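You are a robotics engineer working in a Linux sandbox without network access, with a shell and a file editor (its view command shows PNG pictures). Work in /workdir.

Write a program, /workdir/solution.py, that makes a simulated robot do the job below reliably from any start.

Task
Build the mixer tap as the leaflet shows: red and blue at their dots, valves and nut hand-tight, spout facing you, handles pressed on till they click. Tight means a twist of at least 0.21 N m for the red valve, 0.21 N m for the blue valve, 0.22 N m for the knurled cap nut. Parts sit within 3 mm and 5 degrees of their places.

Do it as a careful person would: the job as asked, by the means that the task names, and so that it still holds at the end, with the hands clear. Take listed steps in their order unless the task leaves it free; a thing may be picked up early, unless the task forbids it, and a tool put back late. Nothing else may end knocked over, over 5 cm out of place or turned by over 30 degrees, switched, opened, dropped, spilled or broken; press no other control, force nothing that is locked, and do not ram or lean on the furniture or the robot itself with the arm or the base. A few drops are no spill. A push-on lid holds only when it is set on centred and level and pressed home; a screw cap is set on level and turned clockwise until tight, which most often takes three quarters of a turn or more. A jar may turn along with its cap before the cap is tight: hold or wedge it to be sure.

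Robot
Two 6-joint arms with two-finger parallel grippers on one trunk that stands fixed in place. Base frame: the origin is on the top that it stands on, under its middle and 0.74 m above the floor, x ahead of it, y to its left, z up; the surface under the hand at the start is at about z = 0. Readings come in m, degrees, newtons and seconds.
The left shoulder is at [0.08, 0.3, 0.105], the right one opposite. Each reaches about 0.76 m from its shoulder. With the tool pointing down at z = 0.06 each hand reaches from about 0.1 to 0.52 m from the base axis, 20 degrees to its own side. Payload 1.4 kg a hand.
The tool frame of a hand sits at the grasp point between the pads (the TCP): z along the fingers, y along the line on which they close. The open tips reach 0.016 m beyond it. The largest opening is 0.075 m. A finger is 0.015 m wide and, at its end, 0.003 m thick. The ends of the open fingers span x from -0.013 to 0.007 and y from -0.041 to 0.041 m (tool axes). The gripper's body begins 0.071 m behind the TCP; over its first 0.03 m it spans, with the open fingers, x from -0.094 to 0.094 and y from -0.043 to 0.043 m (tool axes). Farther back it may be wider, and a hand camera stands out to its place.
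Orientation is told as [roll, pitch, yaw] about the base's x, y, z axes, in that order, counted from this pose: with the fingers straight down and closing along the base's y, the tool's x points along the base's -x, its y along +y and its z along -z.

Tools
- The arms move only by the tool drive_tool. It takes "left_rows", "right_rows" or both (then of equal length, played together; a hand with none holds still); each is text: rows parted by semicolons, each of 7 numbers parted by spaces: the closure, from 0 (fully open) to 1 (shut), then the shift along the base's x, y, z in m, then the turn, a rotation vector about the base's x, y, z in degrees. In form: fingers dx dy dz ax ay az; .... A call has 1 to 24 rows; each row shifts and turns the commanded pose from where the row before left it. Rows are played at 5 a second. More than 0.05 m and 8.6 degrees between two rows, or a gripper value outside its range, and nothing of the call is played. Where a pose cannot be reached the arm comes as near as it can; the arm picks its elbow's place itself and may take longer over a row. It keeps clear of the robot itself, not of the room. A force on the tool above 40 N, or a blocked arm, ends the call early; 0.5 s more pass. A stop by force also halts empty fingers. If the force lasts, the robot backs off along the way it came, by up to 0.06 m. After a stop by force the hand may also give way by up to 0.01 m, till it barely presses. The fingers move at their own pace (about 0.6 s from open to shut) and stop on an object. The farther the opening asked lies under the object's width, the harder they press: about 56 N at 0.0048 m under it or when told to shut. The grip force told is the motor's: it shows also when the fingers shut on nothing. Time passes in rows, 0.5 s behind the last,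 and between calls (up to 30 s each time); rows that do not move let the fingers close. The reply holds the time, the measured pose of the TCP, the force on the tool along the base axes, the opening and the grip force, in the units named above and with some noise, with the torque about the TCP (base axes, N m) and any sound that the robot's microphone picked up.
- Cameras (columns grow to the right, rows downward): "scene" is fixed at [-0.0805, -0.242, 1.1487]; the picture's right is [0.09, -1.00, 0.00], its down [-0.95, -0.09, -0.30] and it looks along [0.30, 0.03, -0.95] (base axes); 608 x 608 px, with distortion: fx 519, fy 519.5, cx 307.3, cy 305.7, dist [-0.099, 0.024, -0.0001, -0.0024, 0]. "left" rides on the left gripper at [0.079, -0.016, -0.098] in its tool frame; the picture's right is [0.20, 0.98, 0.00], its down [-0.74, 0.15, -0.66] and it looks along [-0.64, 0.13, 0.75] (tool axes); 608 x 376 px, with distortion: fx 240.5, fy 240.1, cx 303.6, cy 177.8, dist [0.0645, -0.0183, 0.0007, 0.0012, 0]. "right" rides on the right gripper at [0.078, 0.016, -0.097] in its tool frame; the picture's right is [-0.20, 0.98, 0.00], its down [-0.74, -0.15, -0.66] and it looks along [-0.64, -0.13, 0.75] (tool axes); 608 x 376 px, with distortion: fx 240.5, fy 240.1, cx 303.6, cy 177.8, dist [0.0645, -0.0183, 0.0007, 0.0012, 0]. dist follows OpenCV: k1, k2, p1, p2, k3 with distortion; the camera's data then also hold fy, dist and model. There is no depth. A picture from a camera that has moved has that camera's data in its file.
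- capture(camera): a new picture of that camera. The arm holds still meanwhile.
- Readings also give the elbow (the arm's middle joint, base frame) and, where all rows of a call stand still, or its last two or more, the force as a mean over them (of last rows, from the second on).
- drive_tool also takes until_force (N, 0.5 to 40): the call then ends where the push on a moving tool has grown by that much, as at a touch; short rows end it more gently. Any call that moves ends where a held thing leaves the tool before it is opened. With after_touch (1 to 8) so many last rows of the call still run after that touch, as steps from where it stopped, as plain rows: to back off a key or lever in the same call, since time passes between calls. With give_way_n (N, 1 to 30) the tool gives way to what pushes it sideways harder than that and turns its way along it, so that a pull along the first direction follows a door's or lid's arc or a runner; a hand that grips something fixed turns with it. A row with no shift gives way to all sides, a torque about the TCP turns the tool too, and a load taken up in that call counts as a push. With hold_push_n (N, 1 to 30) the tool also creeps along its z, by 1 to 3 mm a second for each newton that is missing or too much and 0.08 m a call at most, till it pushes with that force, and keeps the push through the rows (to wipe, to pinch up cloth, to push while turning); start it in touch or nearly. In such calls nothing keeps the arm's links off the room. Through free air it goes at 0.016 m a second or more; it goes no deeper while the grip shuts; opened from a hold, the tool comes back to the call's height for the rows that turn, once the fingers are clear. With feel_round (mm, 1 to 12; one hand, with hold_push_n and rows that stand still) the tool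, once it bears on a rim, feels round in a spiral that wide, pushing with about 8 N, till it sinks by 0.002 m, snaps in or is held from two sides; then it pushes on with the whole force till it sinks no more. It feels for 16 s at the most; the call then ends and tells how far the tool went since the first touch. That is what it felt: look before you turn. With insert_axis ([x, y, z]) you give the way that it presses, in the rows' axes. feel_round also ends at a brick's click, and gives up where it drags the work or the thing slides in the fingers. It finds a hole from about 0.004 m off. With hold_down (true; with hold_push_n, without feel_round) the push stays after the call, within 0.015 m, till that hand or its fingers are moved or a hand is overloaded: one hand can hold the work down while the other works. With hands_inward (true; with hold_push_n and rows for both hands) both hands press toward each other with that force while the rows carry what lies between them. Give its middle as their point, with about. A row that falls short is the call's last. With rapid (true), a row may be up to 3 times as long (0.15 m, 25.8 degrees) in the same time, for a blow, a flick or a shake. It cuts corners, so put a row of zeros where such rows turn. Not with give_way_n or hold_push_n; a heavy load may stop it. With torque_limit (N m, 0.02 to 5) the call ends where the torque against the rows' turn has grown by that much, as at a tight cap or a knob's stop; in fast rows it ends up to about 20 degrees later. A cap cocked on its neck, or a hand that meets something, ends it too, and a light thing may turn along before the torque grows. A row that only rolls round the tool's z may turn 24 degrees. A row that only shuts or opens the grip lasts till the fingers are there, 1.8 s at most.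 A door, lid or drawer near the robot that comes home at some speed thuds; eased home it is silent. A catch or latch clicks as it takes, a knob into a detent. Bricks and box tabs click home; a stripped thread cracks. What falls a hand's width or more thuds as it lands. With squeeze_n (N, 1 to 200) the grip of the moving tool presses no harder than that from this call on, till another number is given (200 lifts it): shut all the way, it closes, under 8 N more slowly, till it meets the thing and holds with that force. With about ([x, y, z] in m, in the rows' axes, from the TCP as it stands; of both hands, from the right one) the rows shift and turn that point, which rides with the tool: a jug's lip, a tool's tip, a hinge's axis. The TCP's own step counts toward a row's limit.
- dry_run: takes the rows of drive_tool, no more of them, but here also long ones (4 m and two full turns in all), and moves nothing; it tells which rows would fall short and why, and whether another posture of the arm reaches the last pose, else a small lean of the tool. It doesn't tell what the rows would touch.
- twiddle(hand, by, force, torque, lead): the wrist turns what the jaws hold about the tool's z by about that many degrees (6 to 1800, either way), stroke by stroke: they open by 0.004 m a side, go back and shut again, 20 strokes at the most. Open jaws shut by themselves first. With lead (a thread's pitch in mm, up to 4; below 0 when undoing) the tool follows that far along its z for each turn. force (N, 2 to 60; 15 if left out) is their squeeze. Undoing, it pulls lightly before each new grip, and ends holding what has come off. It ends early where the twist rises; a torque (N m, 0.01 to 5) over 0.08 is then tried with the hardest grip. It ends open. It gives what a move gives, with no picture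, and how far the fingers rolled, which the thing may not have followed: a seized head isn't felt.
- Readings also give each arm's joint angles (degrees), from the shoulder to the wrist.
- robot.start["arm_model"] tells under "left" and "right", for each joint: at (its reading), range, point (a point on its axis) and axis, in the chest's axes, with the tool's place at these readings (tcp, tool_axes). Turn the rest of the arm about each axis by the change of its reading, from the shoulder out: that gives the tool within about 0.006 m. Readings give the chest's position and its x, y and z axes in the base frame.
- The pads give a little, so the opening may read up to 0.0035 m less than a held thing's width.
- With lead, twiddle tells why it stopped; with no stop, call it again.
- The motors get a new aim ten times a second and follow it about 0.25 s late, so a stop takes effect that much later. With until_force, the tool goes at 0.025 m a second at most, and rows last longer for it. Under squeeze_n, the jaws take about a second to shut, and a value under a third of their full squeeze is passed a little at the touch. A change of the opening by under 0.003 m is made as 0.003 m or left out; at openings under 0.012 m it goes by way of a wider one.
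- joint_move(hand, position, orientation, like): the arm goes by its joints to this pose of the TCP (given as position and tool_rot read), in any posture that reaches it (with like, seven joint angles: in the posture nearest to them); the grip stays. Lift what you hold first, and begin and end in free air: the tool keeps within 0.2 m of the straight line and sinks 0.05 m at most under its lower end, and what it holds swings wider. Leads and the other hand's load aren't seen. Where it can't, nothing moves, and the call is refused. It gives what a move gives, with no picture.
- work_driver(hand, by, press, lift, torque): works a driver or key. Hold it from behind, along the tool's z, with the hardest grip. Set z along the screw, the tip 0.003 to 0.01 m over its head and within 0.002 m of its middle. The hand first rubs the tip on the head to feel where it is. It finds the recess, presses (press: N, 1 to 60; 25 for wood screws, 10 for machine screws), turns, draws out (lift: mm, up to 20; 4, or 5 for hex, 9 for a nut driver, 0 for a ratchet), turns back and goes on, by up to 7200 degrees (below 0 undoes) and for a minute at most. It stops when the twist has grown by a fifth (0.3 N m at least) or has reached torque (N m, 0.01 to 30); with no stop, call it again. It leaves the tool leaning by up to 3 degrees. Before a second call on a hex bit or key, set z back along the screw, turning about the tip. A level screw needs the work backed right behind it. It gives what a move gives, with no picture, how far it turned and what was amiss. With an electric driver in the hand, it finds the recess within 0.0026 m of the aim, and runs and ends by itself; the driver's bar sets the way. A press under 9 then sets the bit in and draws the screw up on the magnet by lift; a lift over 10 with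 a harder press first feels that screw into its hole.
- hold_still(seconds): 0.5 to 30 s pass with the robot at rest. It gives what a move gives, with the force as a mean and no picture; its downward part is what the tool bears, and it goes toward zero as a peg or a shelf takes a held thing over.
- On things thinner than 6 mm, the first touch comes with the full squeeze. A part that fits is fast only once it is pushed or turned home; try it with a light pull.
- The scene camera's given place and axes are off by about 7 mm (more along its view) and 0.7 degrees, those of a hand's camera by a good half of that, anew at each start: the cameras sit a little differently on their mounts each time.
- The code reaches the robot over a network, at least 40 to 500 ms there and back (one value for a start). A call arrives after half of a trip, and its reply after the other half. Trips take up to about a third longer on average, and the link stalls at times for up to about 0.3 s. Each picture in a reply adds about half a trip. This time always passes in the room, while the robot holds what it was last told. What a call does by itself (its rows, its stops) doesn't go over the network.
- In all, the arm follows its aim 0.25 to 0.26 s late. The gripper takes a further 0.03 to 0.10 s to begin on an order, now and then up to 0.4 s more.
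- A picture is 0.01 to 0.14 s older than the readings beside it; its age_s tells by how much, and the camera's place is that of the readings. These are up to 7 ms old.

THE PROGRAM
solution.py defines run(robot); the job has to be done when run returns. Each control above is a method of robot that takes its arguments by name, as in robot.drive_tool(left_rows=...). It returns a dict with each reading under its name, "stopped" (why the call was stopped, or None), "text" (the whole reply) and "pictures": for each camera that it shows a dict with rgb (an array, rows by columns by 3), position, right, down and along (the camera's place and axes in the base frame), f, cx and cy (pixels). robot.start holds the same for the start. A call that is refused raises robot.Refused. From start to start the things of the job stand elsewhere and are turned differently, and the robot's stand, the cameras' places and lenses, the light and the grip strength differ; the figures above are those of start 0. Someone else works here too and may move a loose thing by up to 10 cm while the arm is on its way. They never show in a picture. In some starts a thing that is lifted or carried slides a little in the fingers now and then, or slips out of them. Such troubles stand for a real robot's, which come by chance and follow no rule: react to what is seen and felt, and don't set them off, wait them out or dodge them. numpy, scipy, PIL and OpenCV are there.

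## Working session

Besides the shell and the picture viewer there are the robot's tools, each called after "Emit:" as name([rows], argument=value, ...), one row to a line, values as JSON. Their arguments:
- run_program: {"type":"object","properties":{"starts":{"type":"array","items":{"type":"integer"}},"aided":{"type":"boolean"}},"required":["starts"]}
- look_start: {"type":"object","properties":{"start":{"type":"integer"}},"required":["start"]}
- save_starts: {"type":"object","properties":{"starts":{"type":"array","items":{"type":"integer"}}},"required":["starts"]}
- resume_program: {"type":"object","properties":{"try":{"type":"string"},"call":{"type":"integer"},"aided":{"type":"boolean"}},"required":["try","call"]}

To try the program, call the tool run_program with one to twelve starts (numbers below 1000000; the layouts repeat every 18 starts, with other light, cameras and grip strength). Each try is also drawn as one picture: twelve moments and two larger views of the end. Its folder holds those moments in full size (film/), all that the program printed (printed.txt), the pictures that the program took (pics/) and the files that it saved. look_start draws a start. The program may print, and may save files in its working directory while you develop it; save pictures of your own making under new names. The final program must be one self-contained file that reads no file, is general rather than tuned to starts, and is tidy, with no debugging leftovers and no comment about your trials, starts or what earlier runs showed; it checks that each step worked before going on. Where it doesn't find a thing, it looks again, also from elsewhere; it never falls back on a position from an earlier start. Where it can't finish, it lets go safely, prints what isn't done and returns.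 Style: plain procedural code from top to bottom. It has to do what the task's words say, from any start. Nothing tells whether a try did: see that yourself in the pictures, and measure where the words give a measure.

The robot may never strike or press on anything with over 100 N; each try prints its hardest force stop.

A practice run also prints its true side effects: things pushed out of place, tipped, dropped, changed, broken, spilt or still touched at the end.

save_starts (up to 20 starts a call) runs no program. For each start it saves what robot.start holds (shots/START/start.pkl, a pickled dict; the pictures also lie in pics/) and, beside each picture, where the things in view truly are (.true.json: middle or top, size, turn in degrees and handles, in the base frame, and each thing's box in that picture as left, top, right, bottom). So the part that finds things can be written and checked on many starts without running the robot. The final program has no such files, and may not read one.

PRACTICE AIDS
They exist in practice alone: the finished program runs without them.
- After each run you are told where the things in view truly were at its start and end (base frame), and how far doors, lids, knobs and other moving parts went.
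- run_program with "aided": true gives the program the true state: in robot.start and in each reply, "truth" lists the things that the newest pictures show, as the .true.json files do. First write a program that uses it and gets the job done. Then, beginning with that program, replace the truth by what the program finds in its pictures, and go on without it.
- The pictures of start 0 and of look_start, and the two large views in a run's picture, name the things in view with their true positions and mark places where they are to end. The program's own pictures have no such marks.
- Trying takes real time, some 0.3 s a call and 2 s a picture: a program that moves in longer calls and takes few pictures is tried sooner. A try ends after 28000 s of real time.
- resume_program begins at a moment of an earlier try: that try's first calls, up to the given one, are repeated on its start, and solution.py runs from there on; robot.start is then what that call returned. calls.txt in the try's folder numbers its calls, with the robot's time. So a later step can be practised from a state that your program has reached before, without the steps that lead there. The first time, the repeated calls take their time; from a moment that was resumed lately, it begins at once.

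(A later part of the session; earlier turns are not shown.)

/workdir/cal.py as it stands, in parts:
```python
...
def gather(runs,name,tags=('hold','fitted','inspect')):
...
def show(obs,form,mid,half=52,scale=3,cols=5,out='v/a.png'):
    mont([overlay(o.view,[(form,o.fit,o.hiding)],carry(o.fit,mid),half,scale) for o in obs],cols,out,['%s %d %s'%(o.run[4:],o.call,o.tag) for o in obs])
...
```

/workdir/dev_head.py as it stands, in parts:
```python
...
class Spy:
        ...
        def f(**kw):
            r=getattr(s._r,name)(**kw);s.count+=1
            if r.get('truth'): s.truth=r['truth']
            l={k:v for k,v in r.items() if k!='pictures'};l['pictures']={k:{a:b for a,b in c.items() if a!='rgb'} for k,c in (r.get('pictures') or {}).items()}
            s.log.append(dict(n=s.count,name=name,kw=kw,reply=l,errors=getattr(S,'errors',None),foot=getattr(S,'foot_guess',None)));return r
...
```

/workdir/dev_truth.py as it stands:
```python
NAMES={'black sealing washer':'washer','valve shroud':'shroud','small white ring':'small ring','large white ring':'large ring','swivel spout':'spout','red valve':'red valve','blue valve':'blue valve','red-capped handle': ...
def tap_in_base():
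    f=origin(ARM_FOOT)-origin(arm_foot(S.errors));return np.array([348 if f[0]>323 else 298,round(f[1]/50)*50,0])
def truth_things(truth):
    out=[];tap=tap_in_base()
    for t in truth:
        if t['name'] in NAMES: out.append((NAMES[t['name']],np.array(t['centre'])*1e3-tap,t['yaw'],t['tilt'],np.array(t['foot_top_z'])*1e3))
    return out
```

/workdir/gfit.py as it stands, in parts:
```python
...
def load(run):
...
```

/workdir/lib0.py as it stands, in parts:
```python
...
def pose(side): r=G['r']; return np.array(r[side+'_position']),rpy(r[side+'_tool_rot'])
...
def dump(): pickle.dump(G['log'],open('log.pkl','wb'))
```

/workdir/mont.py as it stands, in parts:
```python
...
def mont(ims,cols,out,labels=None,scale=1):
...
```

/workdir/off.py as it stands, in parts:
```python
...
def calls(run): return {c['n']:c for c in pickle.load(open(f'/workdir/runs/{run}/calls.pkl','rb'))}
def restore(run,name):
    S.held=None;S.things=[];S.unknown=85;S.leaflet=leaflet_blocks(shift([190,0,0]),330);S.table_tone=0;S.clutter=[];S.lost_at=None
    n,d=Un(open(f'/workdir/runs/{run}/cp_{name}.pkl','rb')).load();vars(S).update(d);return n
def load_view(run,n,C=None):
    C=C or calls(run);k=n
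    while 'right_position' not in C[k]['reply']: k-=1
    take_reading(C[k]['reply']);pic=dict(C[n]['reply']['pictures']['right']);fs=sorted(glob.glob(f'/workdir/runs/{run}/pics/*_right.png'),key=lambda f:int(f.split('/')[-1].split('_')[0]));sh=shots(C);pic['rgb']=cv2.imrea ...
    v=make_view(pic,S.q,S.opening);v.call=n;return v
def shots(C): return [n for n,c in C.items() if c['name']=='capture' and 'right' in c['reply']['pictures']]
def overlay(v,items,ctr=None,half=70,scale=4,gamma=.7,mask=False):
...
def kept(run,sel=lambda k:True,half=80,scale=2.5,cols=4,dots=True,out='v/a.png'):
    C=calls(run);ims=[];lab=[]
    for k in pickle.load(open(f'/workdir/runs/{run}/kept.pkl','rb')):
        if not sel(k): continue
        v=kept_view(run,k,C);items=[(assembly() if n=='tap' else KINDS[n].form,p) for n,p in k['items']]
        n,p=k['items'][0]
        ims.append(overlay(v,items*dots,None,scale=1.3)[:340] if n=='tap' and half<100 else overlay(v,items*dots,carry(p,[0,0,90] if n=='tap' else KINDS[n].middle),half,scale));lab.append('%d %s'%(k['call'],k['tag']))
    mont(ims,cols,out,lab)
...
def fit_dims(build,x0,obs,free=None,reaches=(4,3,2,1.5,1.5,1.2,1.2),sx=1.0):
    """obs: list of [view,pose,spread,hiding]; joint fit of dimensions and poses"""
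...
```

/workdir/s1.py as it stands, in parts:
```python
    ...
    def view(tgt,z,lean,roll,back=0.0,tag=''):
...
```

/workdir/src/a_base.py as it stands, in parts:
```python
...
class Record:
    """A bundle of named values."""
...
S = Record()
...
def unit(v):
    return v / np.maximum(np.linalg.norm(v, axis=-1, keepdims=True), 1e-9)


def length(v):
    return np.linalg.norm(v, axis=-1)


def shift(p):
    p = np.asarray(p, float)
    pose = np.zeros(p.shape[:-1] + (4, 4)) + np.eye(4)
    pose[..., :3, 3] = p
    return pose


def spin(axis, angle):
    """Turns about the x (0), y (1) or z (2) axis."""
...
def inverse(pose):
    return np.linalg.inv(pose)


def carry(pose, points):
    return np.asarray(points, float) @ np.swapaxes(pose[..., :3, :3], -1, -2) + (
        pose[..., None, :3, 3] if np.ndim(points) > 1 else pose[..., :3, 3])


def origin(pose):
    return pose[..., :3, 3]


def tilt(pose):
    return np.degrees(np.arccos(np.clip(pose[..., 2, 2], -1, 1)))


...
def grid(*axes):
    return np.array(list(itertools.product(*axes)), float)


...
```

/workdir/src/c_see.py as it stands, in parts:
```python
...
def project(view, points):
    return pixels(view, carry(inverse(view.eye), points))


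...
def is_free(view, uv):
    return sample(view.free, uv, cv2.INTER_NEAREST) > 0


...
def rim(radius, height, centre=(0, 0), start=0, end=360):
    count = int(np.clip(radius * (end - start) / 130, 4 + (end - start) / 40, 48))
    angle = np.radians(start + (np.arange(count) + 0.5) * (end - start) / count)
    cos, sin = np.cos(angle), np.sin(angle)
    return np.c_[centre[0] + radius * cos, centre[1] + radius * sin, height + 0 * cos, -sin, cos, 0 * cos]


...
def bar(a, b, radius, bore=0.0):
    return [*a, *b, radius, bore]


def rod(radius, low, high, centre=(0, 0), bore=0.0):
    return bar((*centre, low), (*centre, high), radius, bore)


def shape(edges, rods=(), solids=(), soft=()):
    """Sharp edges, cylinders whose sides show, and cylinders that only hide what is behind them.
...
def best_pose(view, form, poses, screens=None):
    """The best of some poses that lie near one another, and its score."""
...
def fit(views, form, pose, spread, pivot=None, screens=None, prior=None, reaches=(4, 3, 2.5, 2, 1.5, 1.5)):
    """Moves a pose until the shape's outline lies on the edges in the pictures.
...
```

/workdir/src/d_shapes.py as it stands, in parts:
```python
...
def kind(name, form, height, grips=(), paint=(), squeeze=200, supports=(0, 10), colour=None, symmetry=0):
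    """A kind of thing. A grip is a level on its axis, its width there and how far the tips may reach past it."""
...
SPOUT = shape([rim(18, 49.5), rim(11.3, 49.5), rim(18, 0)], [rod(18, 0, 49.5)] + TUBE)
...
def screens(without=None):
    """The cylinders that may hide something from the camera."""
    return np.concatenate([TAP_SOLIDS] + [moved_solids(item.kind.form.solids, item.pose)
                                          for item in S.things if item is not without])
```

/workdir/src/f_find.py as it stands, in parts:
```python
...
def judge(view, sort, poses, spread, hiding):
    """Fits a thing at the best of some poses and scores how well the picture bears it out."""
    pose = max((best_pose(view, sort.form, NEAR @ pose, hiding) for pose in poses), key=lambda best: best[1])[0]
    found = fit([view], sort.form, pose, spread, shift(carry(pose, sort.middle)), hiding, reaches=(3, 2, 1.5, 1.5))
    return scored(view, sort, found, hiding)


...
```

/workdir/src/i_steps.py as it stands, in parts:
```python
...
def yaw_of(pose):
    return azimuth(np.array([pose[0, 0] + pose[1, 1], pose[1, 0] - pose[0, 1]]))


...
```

View /workdir/v/a.png

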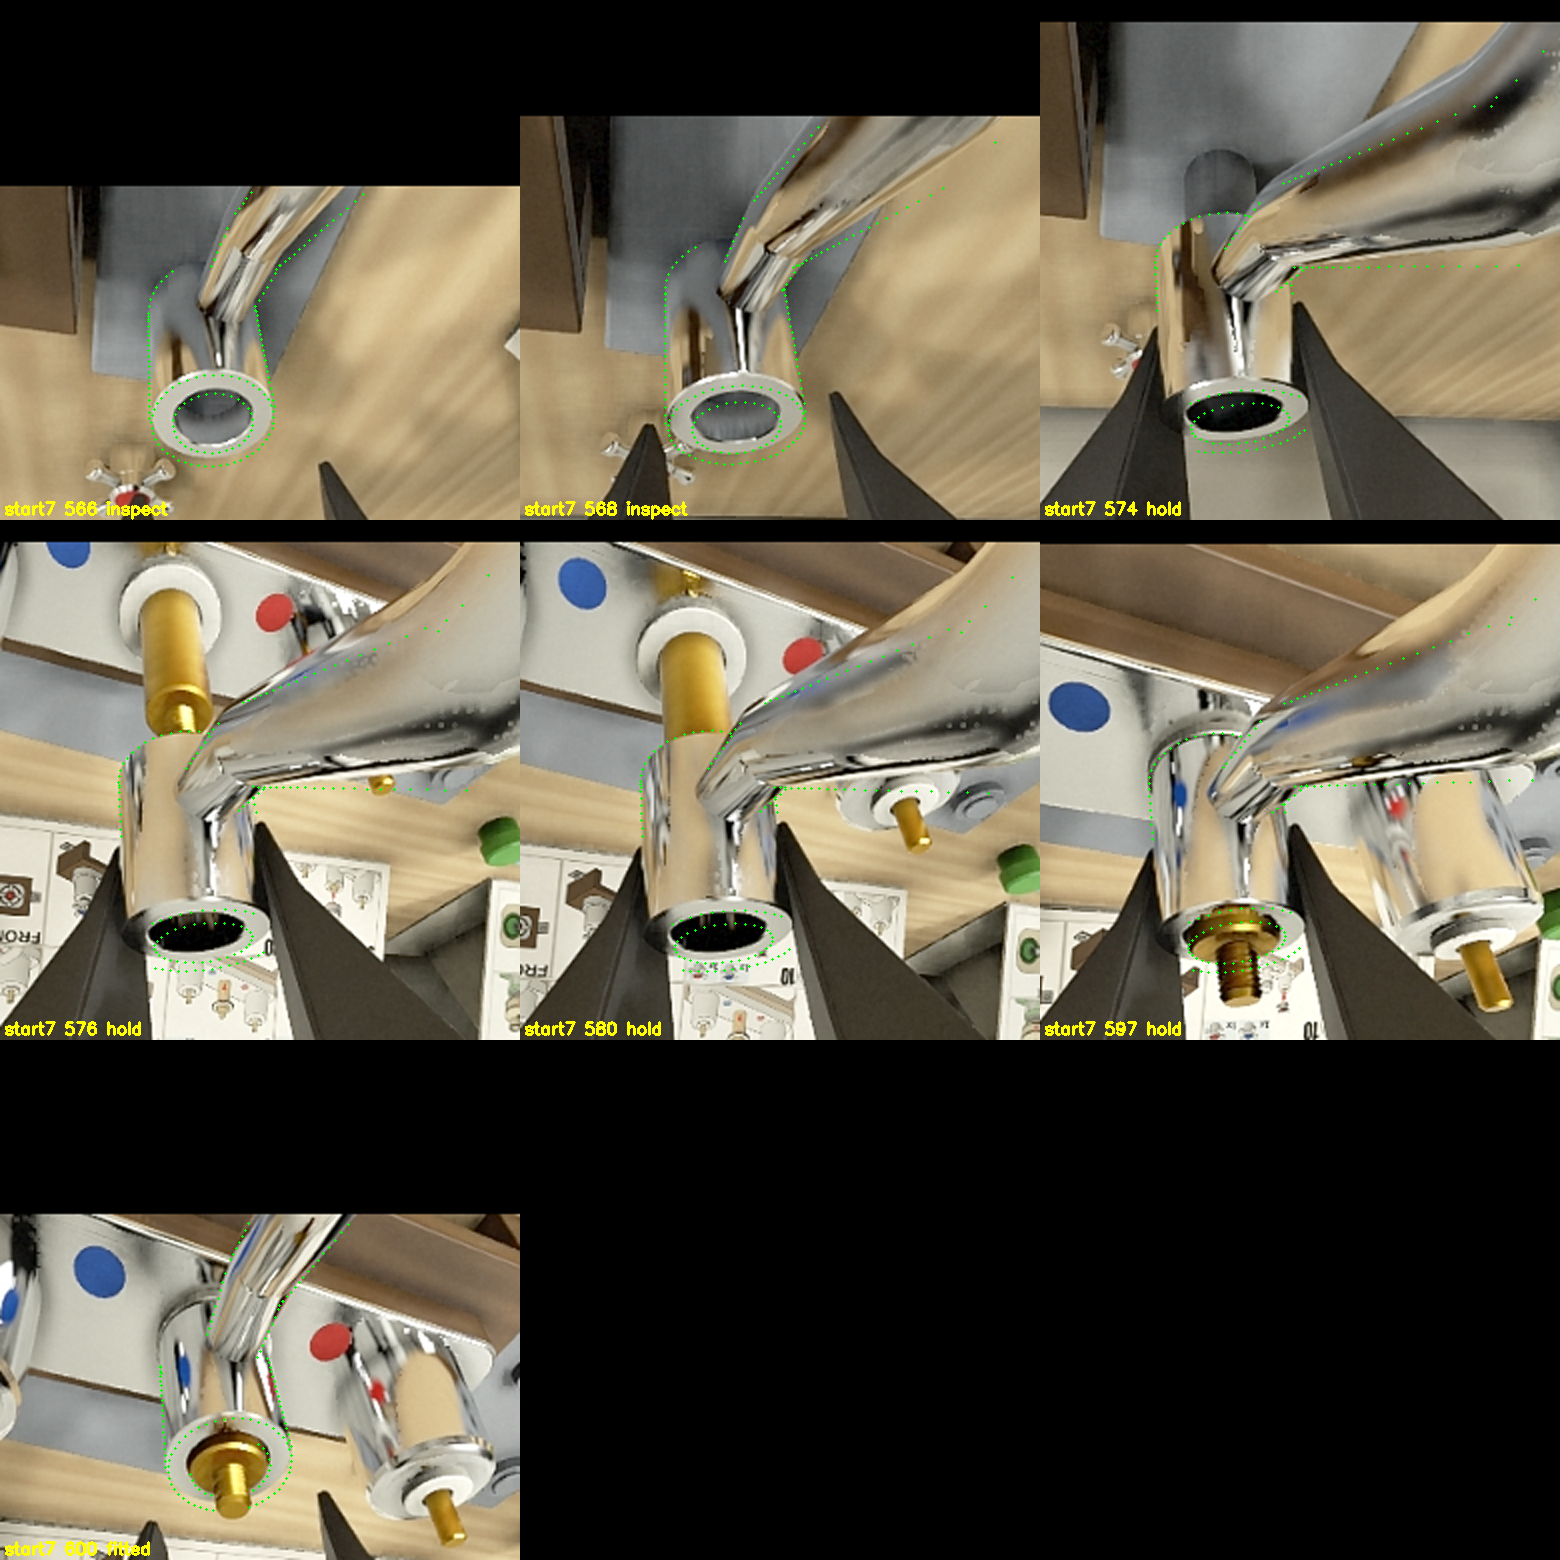

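View /workdir/v/b.png

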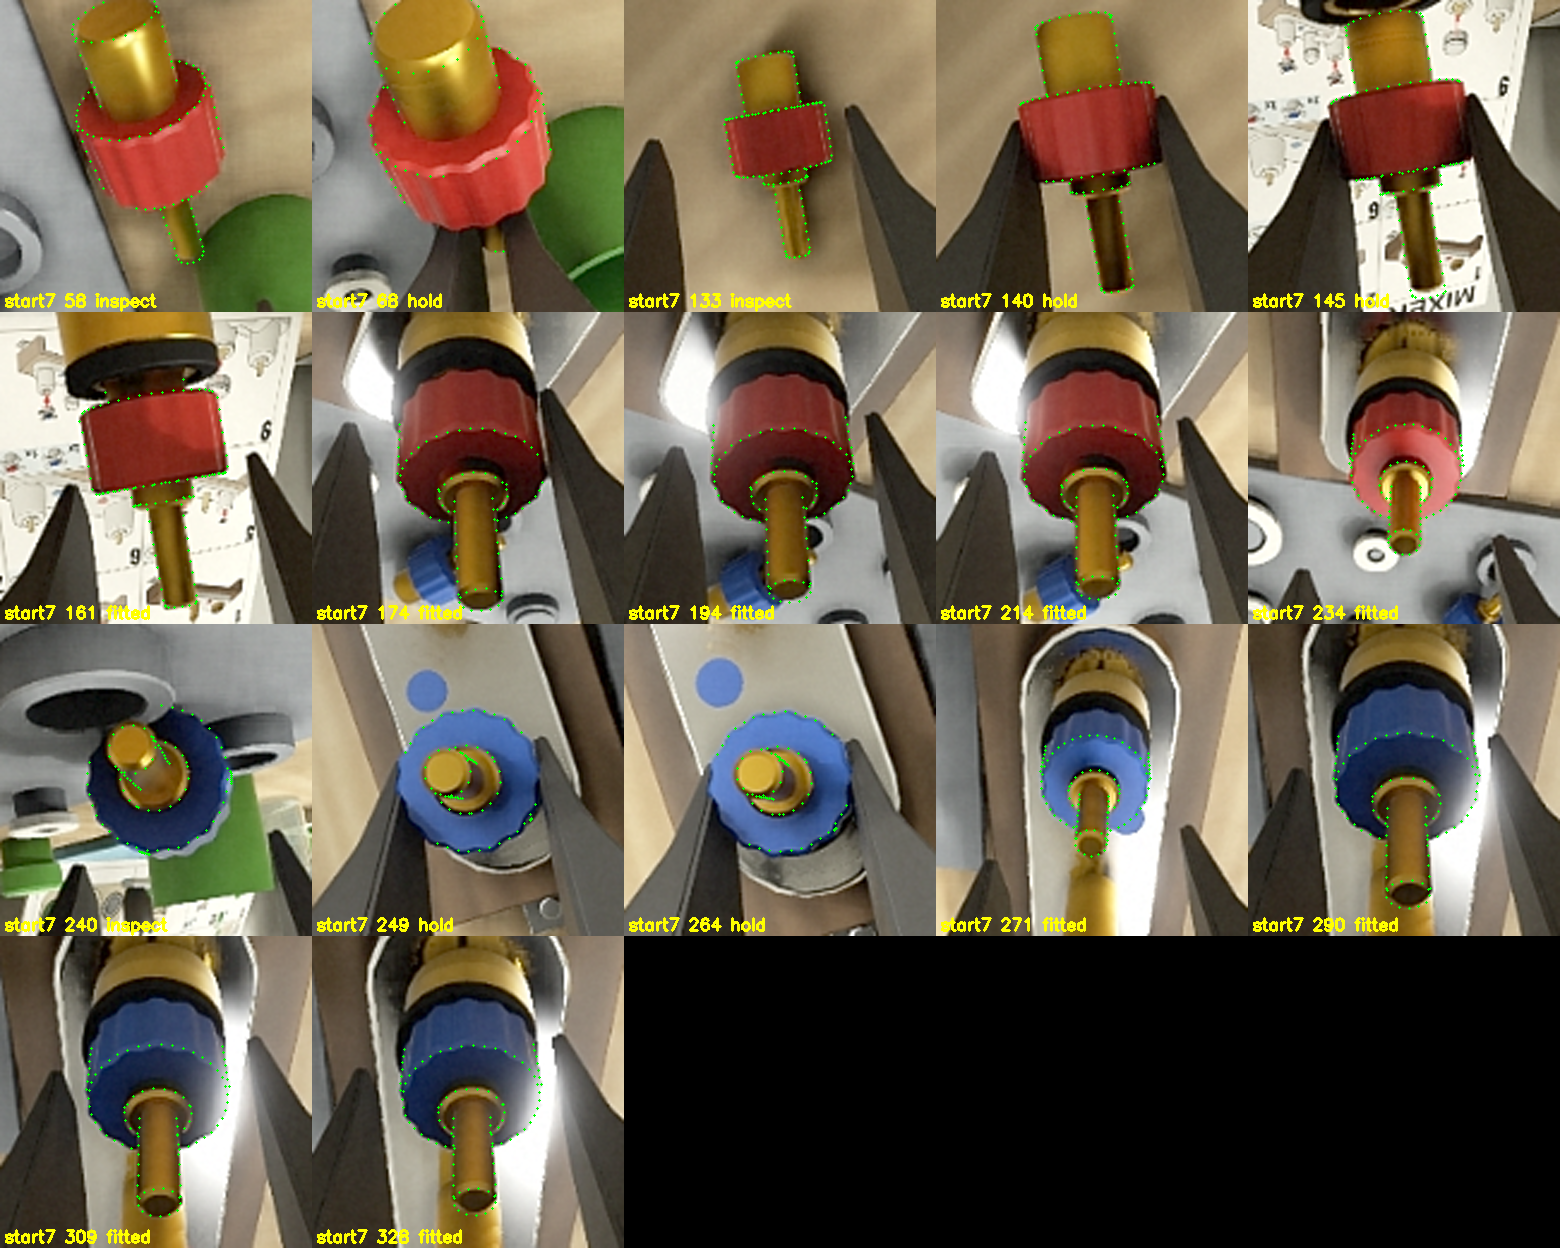

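```bash
cd /workdir; cat d2.py; python - <<'E'
exec(open('/workdir/cal.py').read())
obs=[]
for run in ('019_start7','019_start5','019_start10','010_start4'):
    restore(run,'det');it=[i for i in S.things if i.kind.name=='spout'][0];C=calls(run)
    for n in shots(C):
        v=load_view(run,n,C);pts=carry(it.pose,[[0,0,25],[60,0,45],[117,0,40]])
        if is_free(v,project(v,pts)).all():
            e=origin(inverse(it.pose)@v.eye);d=length(e-[55,0,40]);obs.append((abs(e[1])/d/d*200,run,n,v,it.pose,d))
obs.sort(key=lambda o:-o[0]);print(len(obs))
pickle.dump([(o[1],o[2]) for o in obs],open('v/spoutviews.pkl','wb'))
mont([overlay(o[3],[(SPOUT,o[4])],carry(o[4],[55,0,40]),100,2.6) for o in obs[:9]],3,'v/a.png',['%s %d %.0f'%(o[1],o[2],o[5]) for o in obs[:9]])
E
```

```text
exec(open('off.py').read());exec(open('dev_truth.py').read())
LOG=io.StringIO()
run=sys.argv[1]
restore(run,'cal');C=calls(run);vs=[load_view(run,n,C) for n in shots(C)]
T={}
for c in C.values():
    for t in c['reply'].get('truth') or []: T[(t['name'],tuple(t['centre']))]=t
TT=truth_things(T.values());t0=time.time()
find_furnishings(vs);o=[]
for sort in KINDS.values():
    n=sum(j.kind is sort for j in STEPS);got=add_things(vs,sort,n)
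    o+=['MISSING '+sort.name]*(n-len(got))
    for i in got:
        p=carry(i.pose,sort.middle if sort.name!='spout' else [54.5,0,37]);d=min([length((t[1]-p)) for t in TT if t[0]==sort.name]+[999])
        if d>6: o.append('%s off %.0f %s'%(sort.name,d,p.round()))
S.unknown=0;S.robot=Record(count=max(C));os.chdir('runs/'+run);checkpoint('det')
print(run,'%.0fs'%(time.time()-t0),o)
36
```

View /workdir/v/a.png

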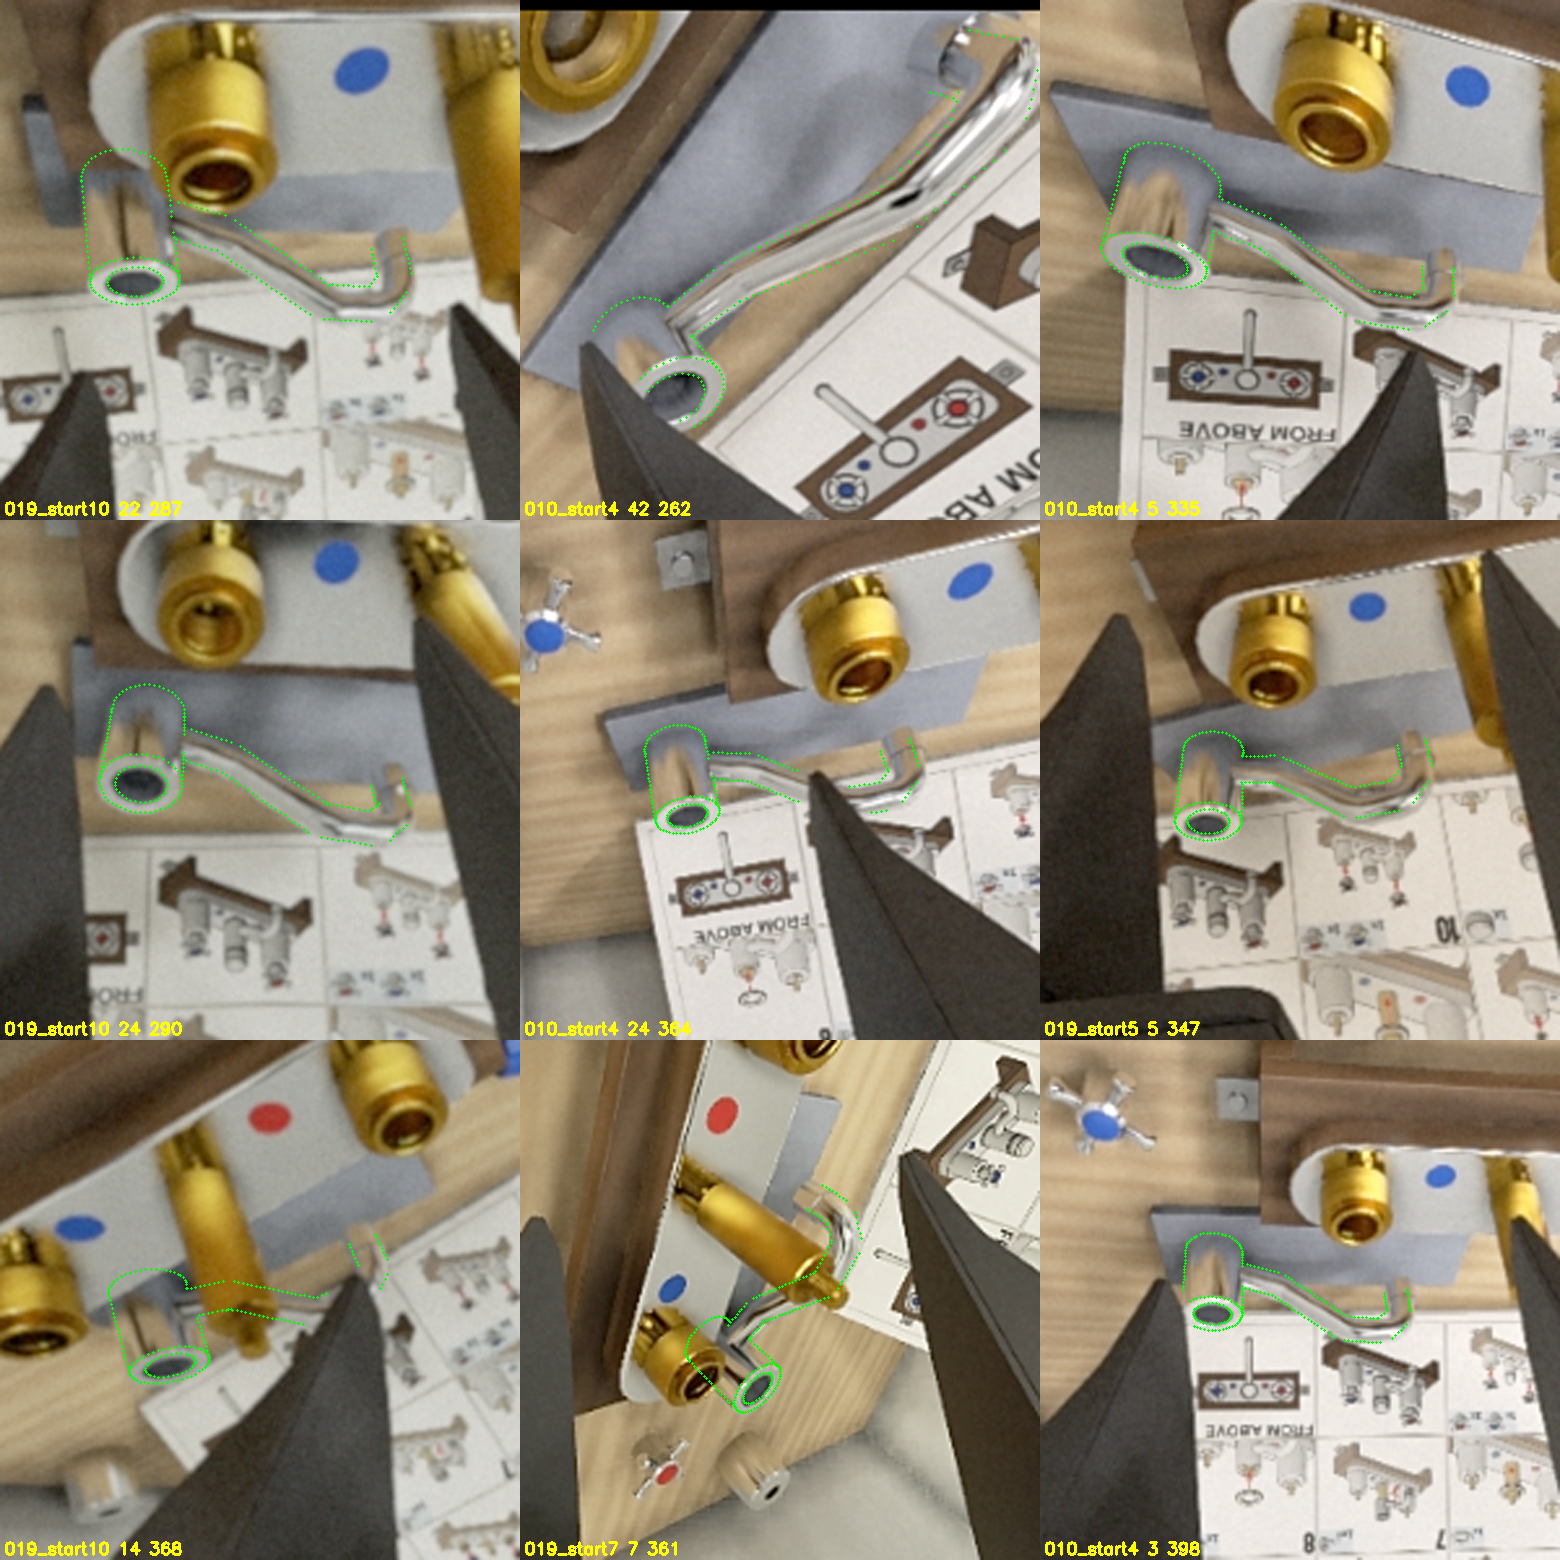

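```bash
cd /workdir; cat > t.py <<'E'
exec(open('/workdir/cal.py').read())
def spout(x):
    path=[(17,x[4]),(x[5],x[6]),(x[7],x[8]),(x[9],x[10]),(x[11],x[12]),(x[11],36)]
    return shape([rim(x[0],x[1]),rim(x[2],x[1]),rim(x[3],0)],[rod(x[3],0,x[1]-.5)]+[bar((a[0],0,a[1]),(b[0],0,b[1]),x[13]) for a,b in zip(path,path[1:])])
x0=[17.8,48.6,11.6,18,20,40,27,82,57,104,63,118,52,7.5]
L=[]
for run,n in pickle.load(open('v/spoutviews.pkl','rb')):
    restore(run,'det');it=[i for i in S.things if i.kind.name=='spout'][0];v=load_view(run,n);f=judge(v,Record(**{**vars(it.kind),'form':spout(x0)}),[it.pose],[2,2,3,3,3,3],screens(it))
    if f.score>.3: L.append([v,f.pose,[1.5,1.5,2,3,3,3],screens(it)])
print(len(L))
O=gather(['020_start7'],'spout');sl=shape([rim(17.8,48.6),rim(11.6,48.6),rim(18,0)],[rod(18,0,48.1)])
for o in O:
    ray=unit(origin(o.pose)-origin(o.view.eye));ps=shift(grid(*[np.arange(-2,2.1,.7)]*3)[:,None]+np.arange(-9,4,1.5)[:,None]*ray).reshape(-1,4,4)@o.pose
    p,_=best_pose(o.view,sl,ps);f=fit([o.view],sl,p,[2,2,1,3,3,3]);print(o.call,f.match,origin(f.pose)-origin(o.pose),tilt(f.pose))
    L.append([o.view,f.pose,[1.5,1.5,4,2,2,2],o.hiding])
x=fit_dims(spout,x0,L,None,reaches=(6,5,4,3,2,2,1.5,1.5),sx=2.5)
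for o,l in zip(O,L[-len(O):]):
    o.fit=l[1]
    if o.true is not None: print(o.call,carry(inverse(o.fit),o.true),tilt(o.fit))
show(O[:6],spout(x),[40,0,36],half=130,scale=2,cols=3)
E
python t.py
```

```text
36
566 0.91213346 [-0.09  0.34  1.37] 3.0749270130925677
568 0.8380273 [-0.32  0.65  1.37] 3.1864312206412944
574 0.8614171 [-0.62  1.85  1.54] 3.415882926601277
576 0.85577613 [-0.91 -0.35  1.25] 0.7834789762308763
580 0.8966015 [-0.73 -0.16  1.03] 1.1601564578262895
597 0.60020465 [-1.23 -0.61  1.42] 0.9841308220030283
600 0.7513575 [ 0.29 -0.33  1.74] 3.169731707660088
dims [ 17.83  48.56  11.53  17.51  21.84  47.32  34.2   88.5   67.8  104.72  73.12 120.78  65.22   5.63] sd [0.05 0.15 0.05 0.05 0.2  0.35 0.31 0.41 0.41 0.46 0.37 0.24 0.46 0.02] median gap 0.5 6577
576 [54.57  4.27 38.51] 1.9839297087544554
580 [57.26  3.99 39.67] 3.8914119261560063
597 [53.25  5.46 39.34] 0.957059857784632
600 [55.19  1.17 43.98] 3.946646041755818
```

View /workdir/v/a.png

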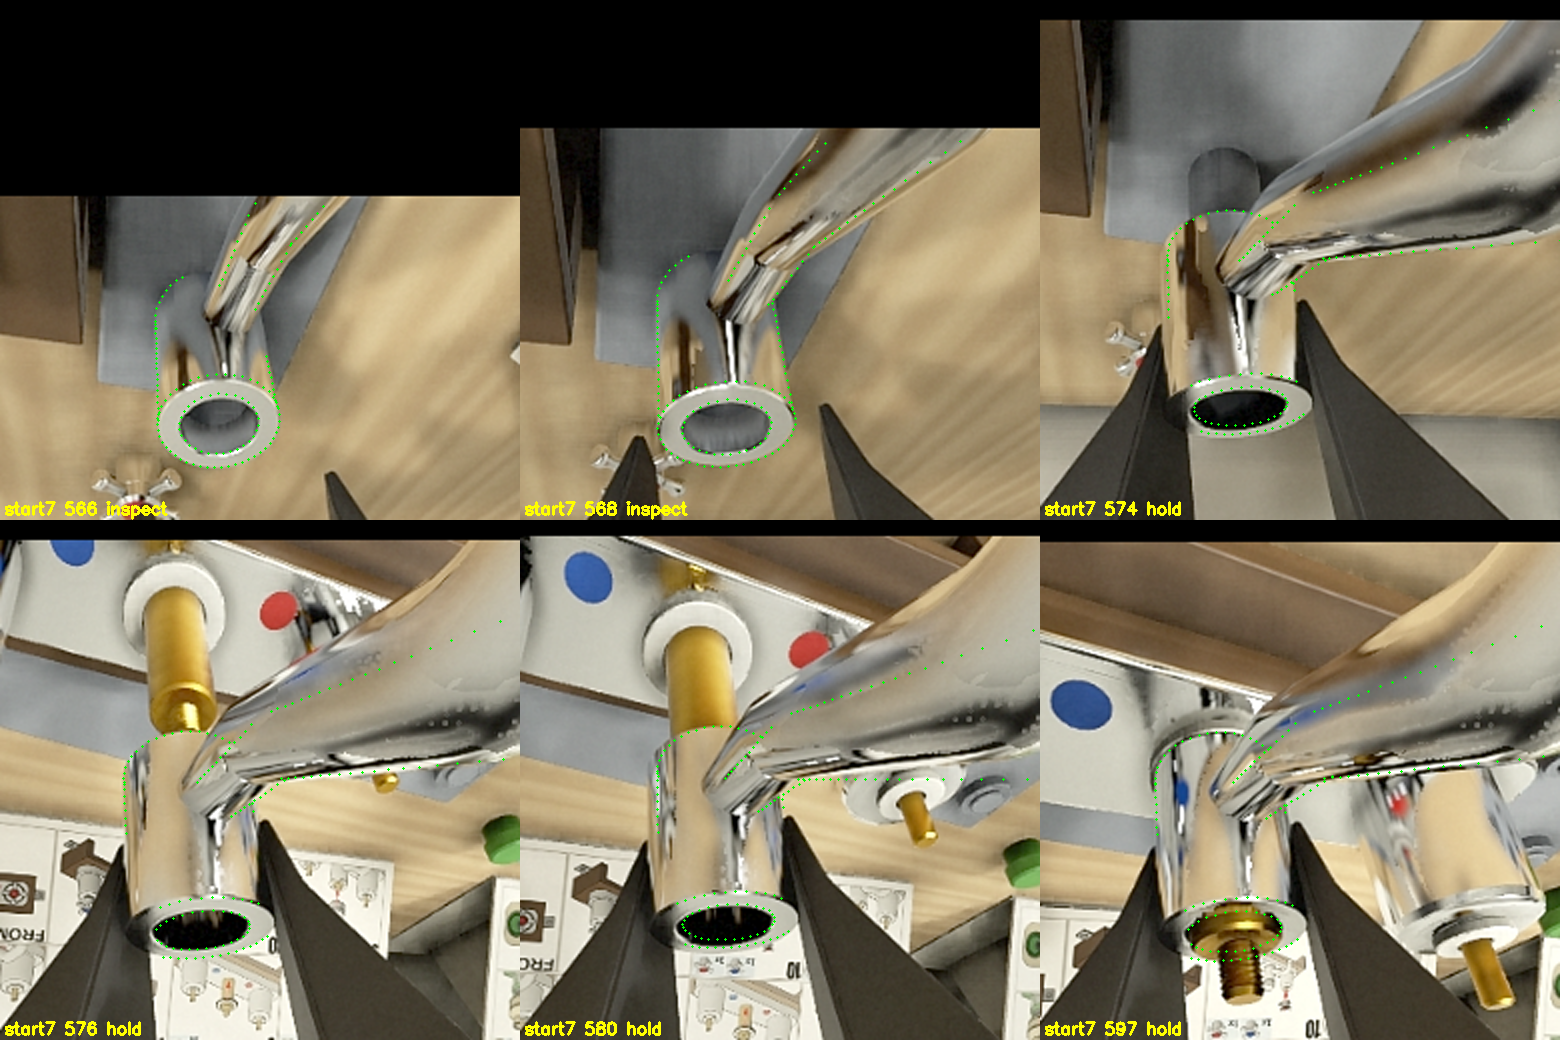

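```bash
cd /workdir; cat > t.py <<'E'
exec(open('/workdir/cal.py').read())
def spout(x):
    path=[(17,x[4]),(x[5],x[6]),(x[7],x[8]),(x[9],x[10]),(x[11],x[12]),(x[11],36)]
    return shape([rim(x[0],x[1]),rim(x[2],x[1]),rim(x[3],0)],[rod(x[3],0,x[1]-.5)]+[bar((a[0],0,a[1]),(b[0],0,b[1]),x[13]) for a,b in zip(path,path[1:])])
x0=[17.8,48.6,11.6,17.8,20,40,27,82,59,104,65,118,55,7.7]
O=gather(['020_start7'],'spout');sl=shape([rim(17.8,48.6),rim(11.6,48.6),rim(17.8,0)],[rod(17.8,0,48.1)])
K={k['call']:k for k in pickle.load(open('runs/020_start7/kept.pkl','rb'))};L=[]
for o in O:
    t=[t for t in K[o.call]['truth'] if t['name']=='swivel spout'][0];print(o.call,t)
    ray=unit(origin(o.pose)-origin(o.view.eye));ps=shift(grid(*[np.arange(-2,2.1,.7)]*3)[:,None]+np.arange(-9,4,1.5)[:,None]*ray).reshape(-1,4,4)@o.pose
    p,_=best_pose(o.view,sl,ps);p=p@spin(2,t['yaw']-90-yaw_of(p if o.tap is None else inverse(o.tap)@p));f=fit([o.view],sl,p,[2,2,.01,3,3,3]);o.fit=f.pose
    print('   ',f.match,f.pose[2,:3]*57.3,carry(inverse(o.fit),o.true) if o.true is not None else '')
    L.append([o.view,f.pose,[1,1,.5,1,1,1],o.hiding])
x=x0
show(O[:6],spout(x),[40,0,36],half=130,scale=2,cols=3)
pickle.dump([(o.call,o.fit) for o in O],open('v/sp.pkl','wb'))
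E
python t.py
```

```text
566 {'name': 'swivel spout', 'centre': [0.435, -0.228, 0.045], 'size': [0.036, 0.145, 0.073], 'yaw': 176.0, 'tilt': 2, 'foot_top_z': [0.007, 0.083]}
    0.87977076 [-2.85 -0.69 57.23] 
568 {'name': 'swivel spout', 'centre': [0.435, -0.228, 0.045], 'size': [0.036, 0.145, 0.073], 'yaw': 176.0, 'tilt': 2, 'foot_top_z': [0.007, 0.083]}
    0.8260298 [-3.   -0.56 57.22] 
574 {'name': 'swivel spout', 'centre': [0.433, -0.228, 0.076], 'size': [0.036, 0.145, 0.073], 'yaw': 176.0, 'tilt': 2, 'foot_top_z': [0.037, 0.115]}
    0.8406091 [-3.02  0.41 57.22] 
576 {'name': 'swivel spout', 'centre': [0.292, -0.157, 0.187], 'size': [0.036, 0.145, 0.073], 'yaw': -85.0, 'tilt': 2, 'foot_top_z': [0.148, 0.226]}
    0.83062696 [ 0.87 -0.07 57.29] [54.21  1.02 39.12]
580 {'name': 'swivel spout', 'centre': [0.292, -0.157, 0.162], 'size': [0.036, 0.145, 0.073], 'yaw': -84.0, 'tilt': 3, 'foot_top_z': [0.123, 0.202]}
    0.8575897 [ 1.36 -0.48 57.28] [55.09  1.38 39.77]
597 {'name': 'swivel spout', 'centre': [0.294, -0.156, 0.104], 'size': [0.036, 0.145, 0.073], 'yaw': -84.0, 'tilt': 2, 'foot_top_z': [0.067, 0.142]}
    0.6407257 [-0.39 -1.07 57.29] [53.7   0.74 39.4 ]
600 {'name': 'swivel spout', 'centre': [0.293, -0.156, 0.102], 'size': [0.036, 0.145, 0.073], 'yaw': -84.0, 'tilt': 2, 'foot_top_z': [0.064, 0.14]}
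    0.76419014 [-2.93  0.06 57.22] [54.96  0.46 39.53]
```

View /workdir/v/a.png

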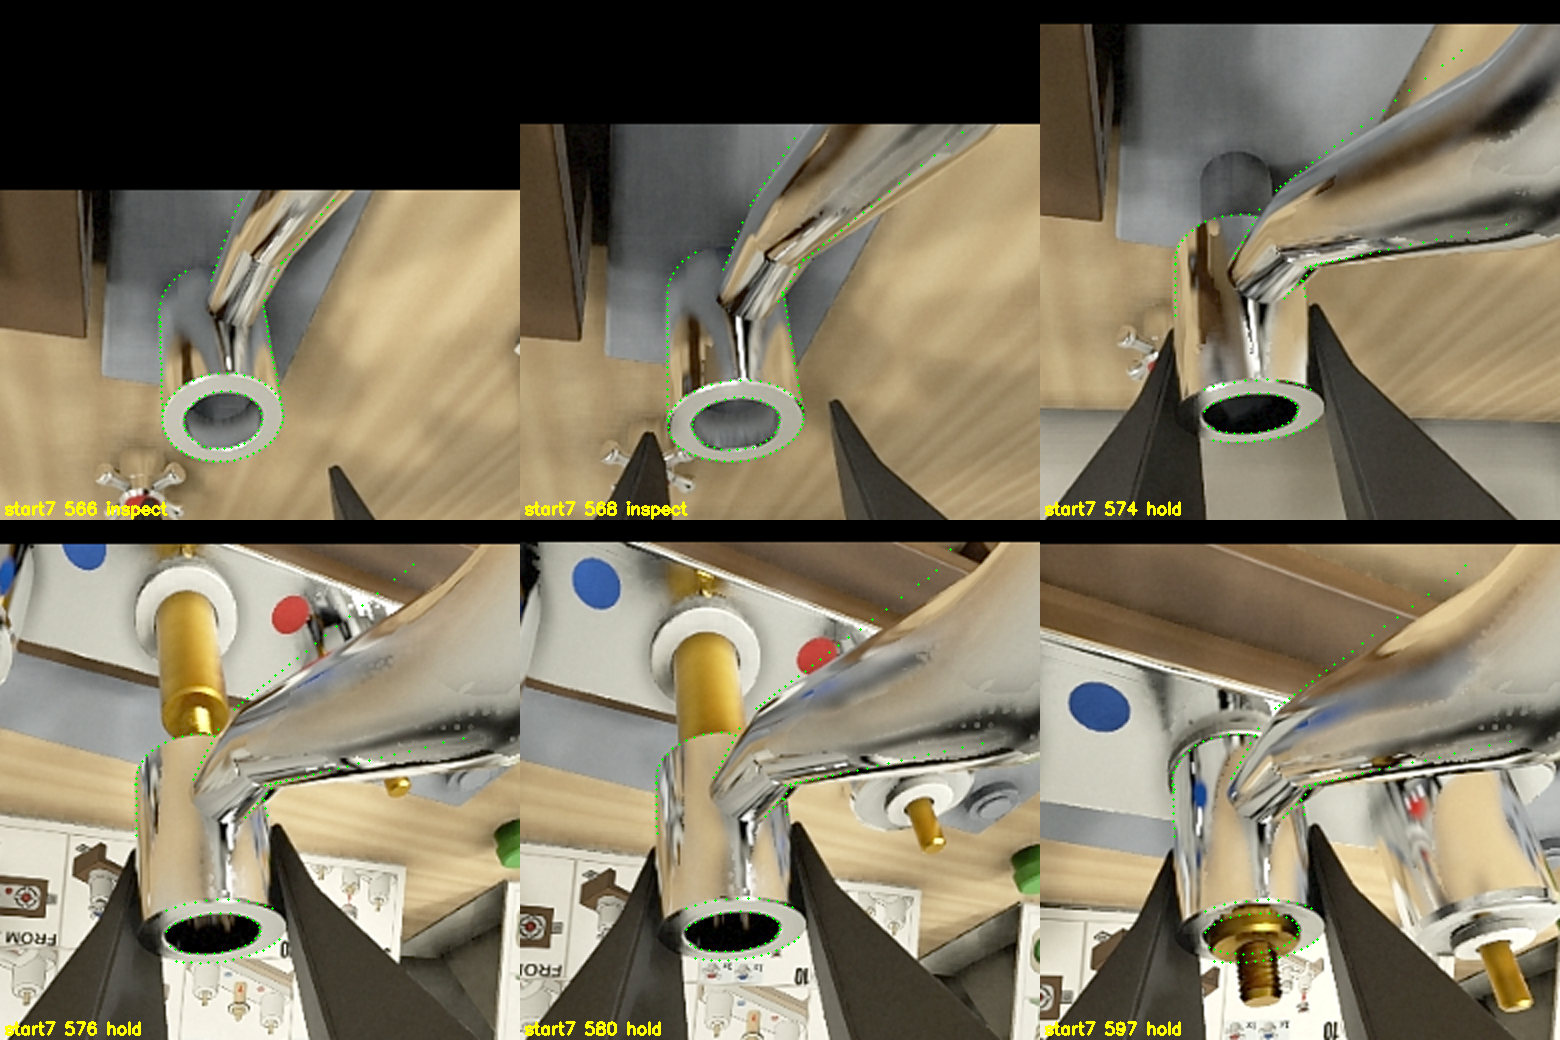

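```bash
cd /workdir; cat > t.py <<'E'
exec(open('/workdir/cal.py').read())
def spout(x):
    path=[(17,x[4]),(x[5],x[6]),(x[7],x[8]),(x[9],x[10]),(x[11],x[12]),(x[11],36)]
    return shape([rim(x[0],x[1]),rim(x[2],x[1]),rim(x[3],0)],[rod(x[3],0,x[1]-.5)]+[bar((a[0],0,a[1]),(b[0],0,b[1]),x[13]) for a,b in zip(path,path[1:])])
x0=[17.6,48,11.5,17.6,20,40,27,82,59,104,65,118,55,7.5]
O=gather(['020_start7'],'spout');P=dict(pickle.load(open('v/sp.pkl','rb')));L=[]
for o in O:
    p=P[o.call]
    if o.true is not None:
        ray=unit(origin(p)-origin(o.view.eye));L.append([o.view,shift(-2*ray)@p,[1,1,.5,.6,.6,.6],o.hiding])
    else: L.append([o.view,p,[1,1,.5,2,2,2],o.hiding])
x=fit_dims(spout,x0,L,[0,1,2,3,4,6,8],reaches=(5,4,3,3,2,2,1.5,1.5),sx=1.5)
for o,l in zip(O,L):
    o.fit=l[1]
    if o.true is not None: print(o.call,carry(inverse(o.fit),o.true),o.fit[2,:3]*57.3,origin(inverse(o.tap)@o.fit))
show(O[1:7],spout(x),[40,0,36],half=130,scale=2,cols=3)
L=[]
for run,n in pickle.load(open('v/spoutviews.pkl','rb'))[:12]:
    restore(run,'det');it=[i for i in S.things if i.kind.name=='spout'][0];v=load_view(run,n);f=judge(v,Record(**{**vars(it.kind),'form':spout(x)}),[it.pose],[2,2,3,3,3,3],screens(it))
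    L.append(overlay(v,[(spout(x),f.pose)],carry(f.pose,[55,0,40]),100,2.6));print(f.score,origin(f.pose)[2],f.pose[2,0]*57.3)
mont(L[:6],3,'v/b.png',['']*6)
E
python t.py
```

```text
dims [ 17.5   48.82  11.48  17.48  19.39  40.    27.74  82.    61.07 104.    65.   118.    55.     7.5 ] sd [0.08 0.11 0.06 0.06 0.23 0.15 0.24] median gap 0.25 958
576 [52.73  1.1  38.59] [ 0.32 -0.04 57.3 ] [ -3.49  -2.05 148.41]
580 [54.44  1.36 38.88] [ 2.05 -1.48 57.24] [ -3.05   0.56 121.79]
597 [52.71  0.22 37.96] [ 0.05 -0.83 57.29] [-1.19  0.36 66.72]
600 [53.97 -0.29 38.66] [-3.1   0.01 57.22] [ 0.81 -0.05 66.54]
0.5798150539726633 7.145231658302368 -1.7537142421546905
0.6602363877135571 9.169053615269663 -2.9512780810125325
0.5945088988308034 8.386178787866266 -2.1619677055743547
0.653753298882523 8.350237945656733 -1.6622297948302913
0.5722097871868892 6.923918274763164 -1.5771567857554196
0.56735273264558 6.696946907016975 -2.861141853170585
0.47535018709132504 5.155329611615686 -0.8502523187527279
0.539791067456833 7.143006049803693 -1.6893822947666859
0.5709510400661758 5.876977010987804 -1.5583505319393836
0.5902211264918529 7.601144260118902 -1.9205461340902907
0.6798007333596694 7.478348445190278 -4.387648265629459
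0.6405105013029083 6.295166667141043 -2.8337222708865437
```

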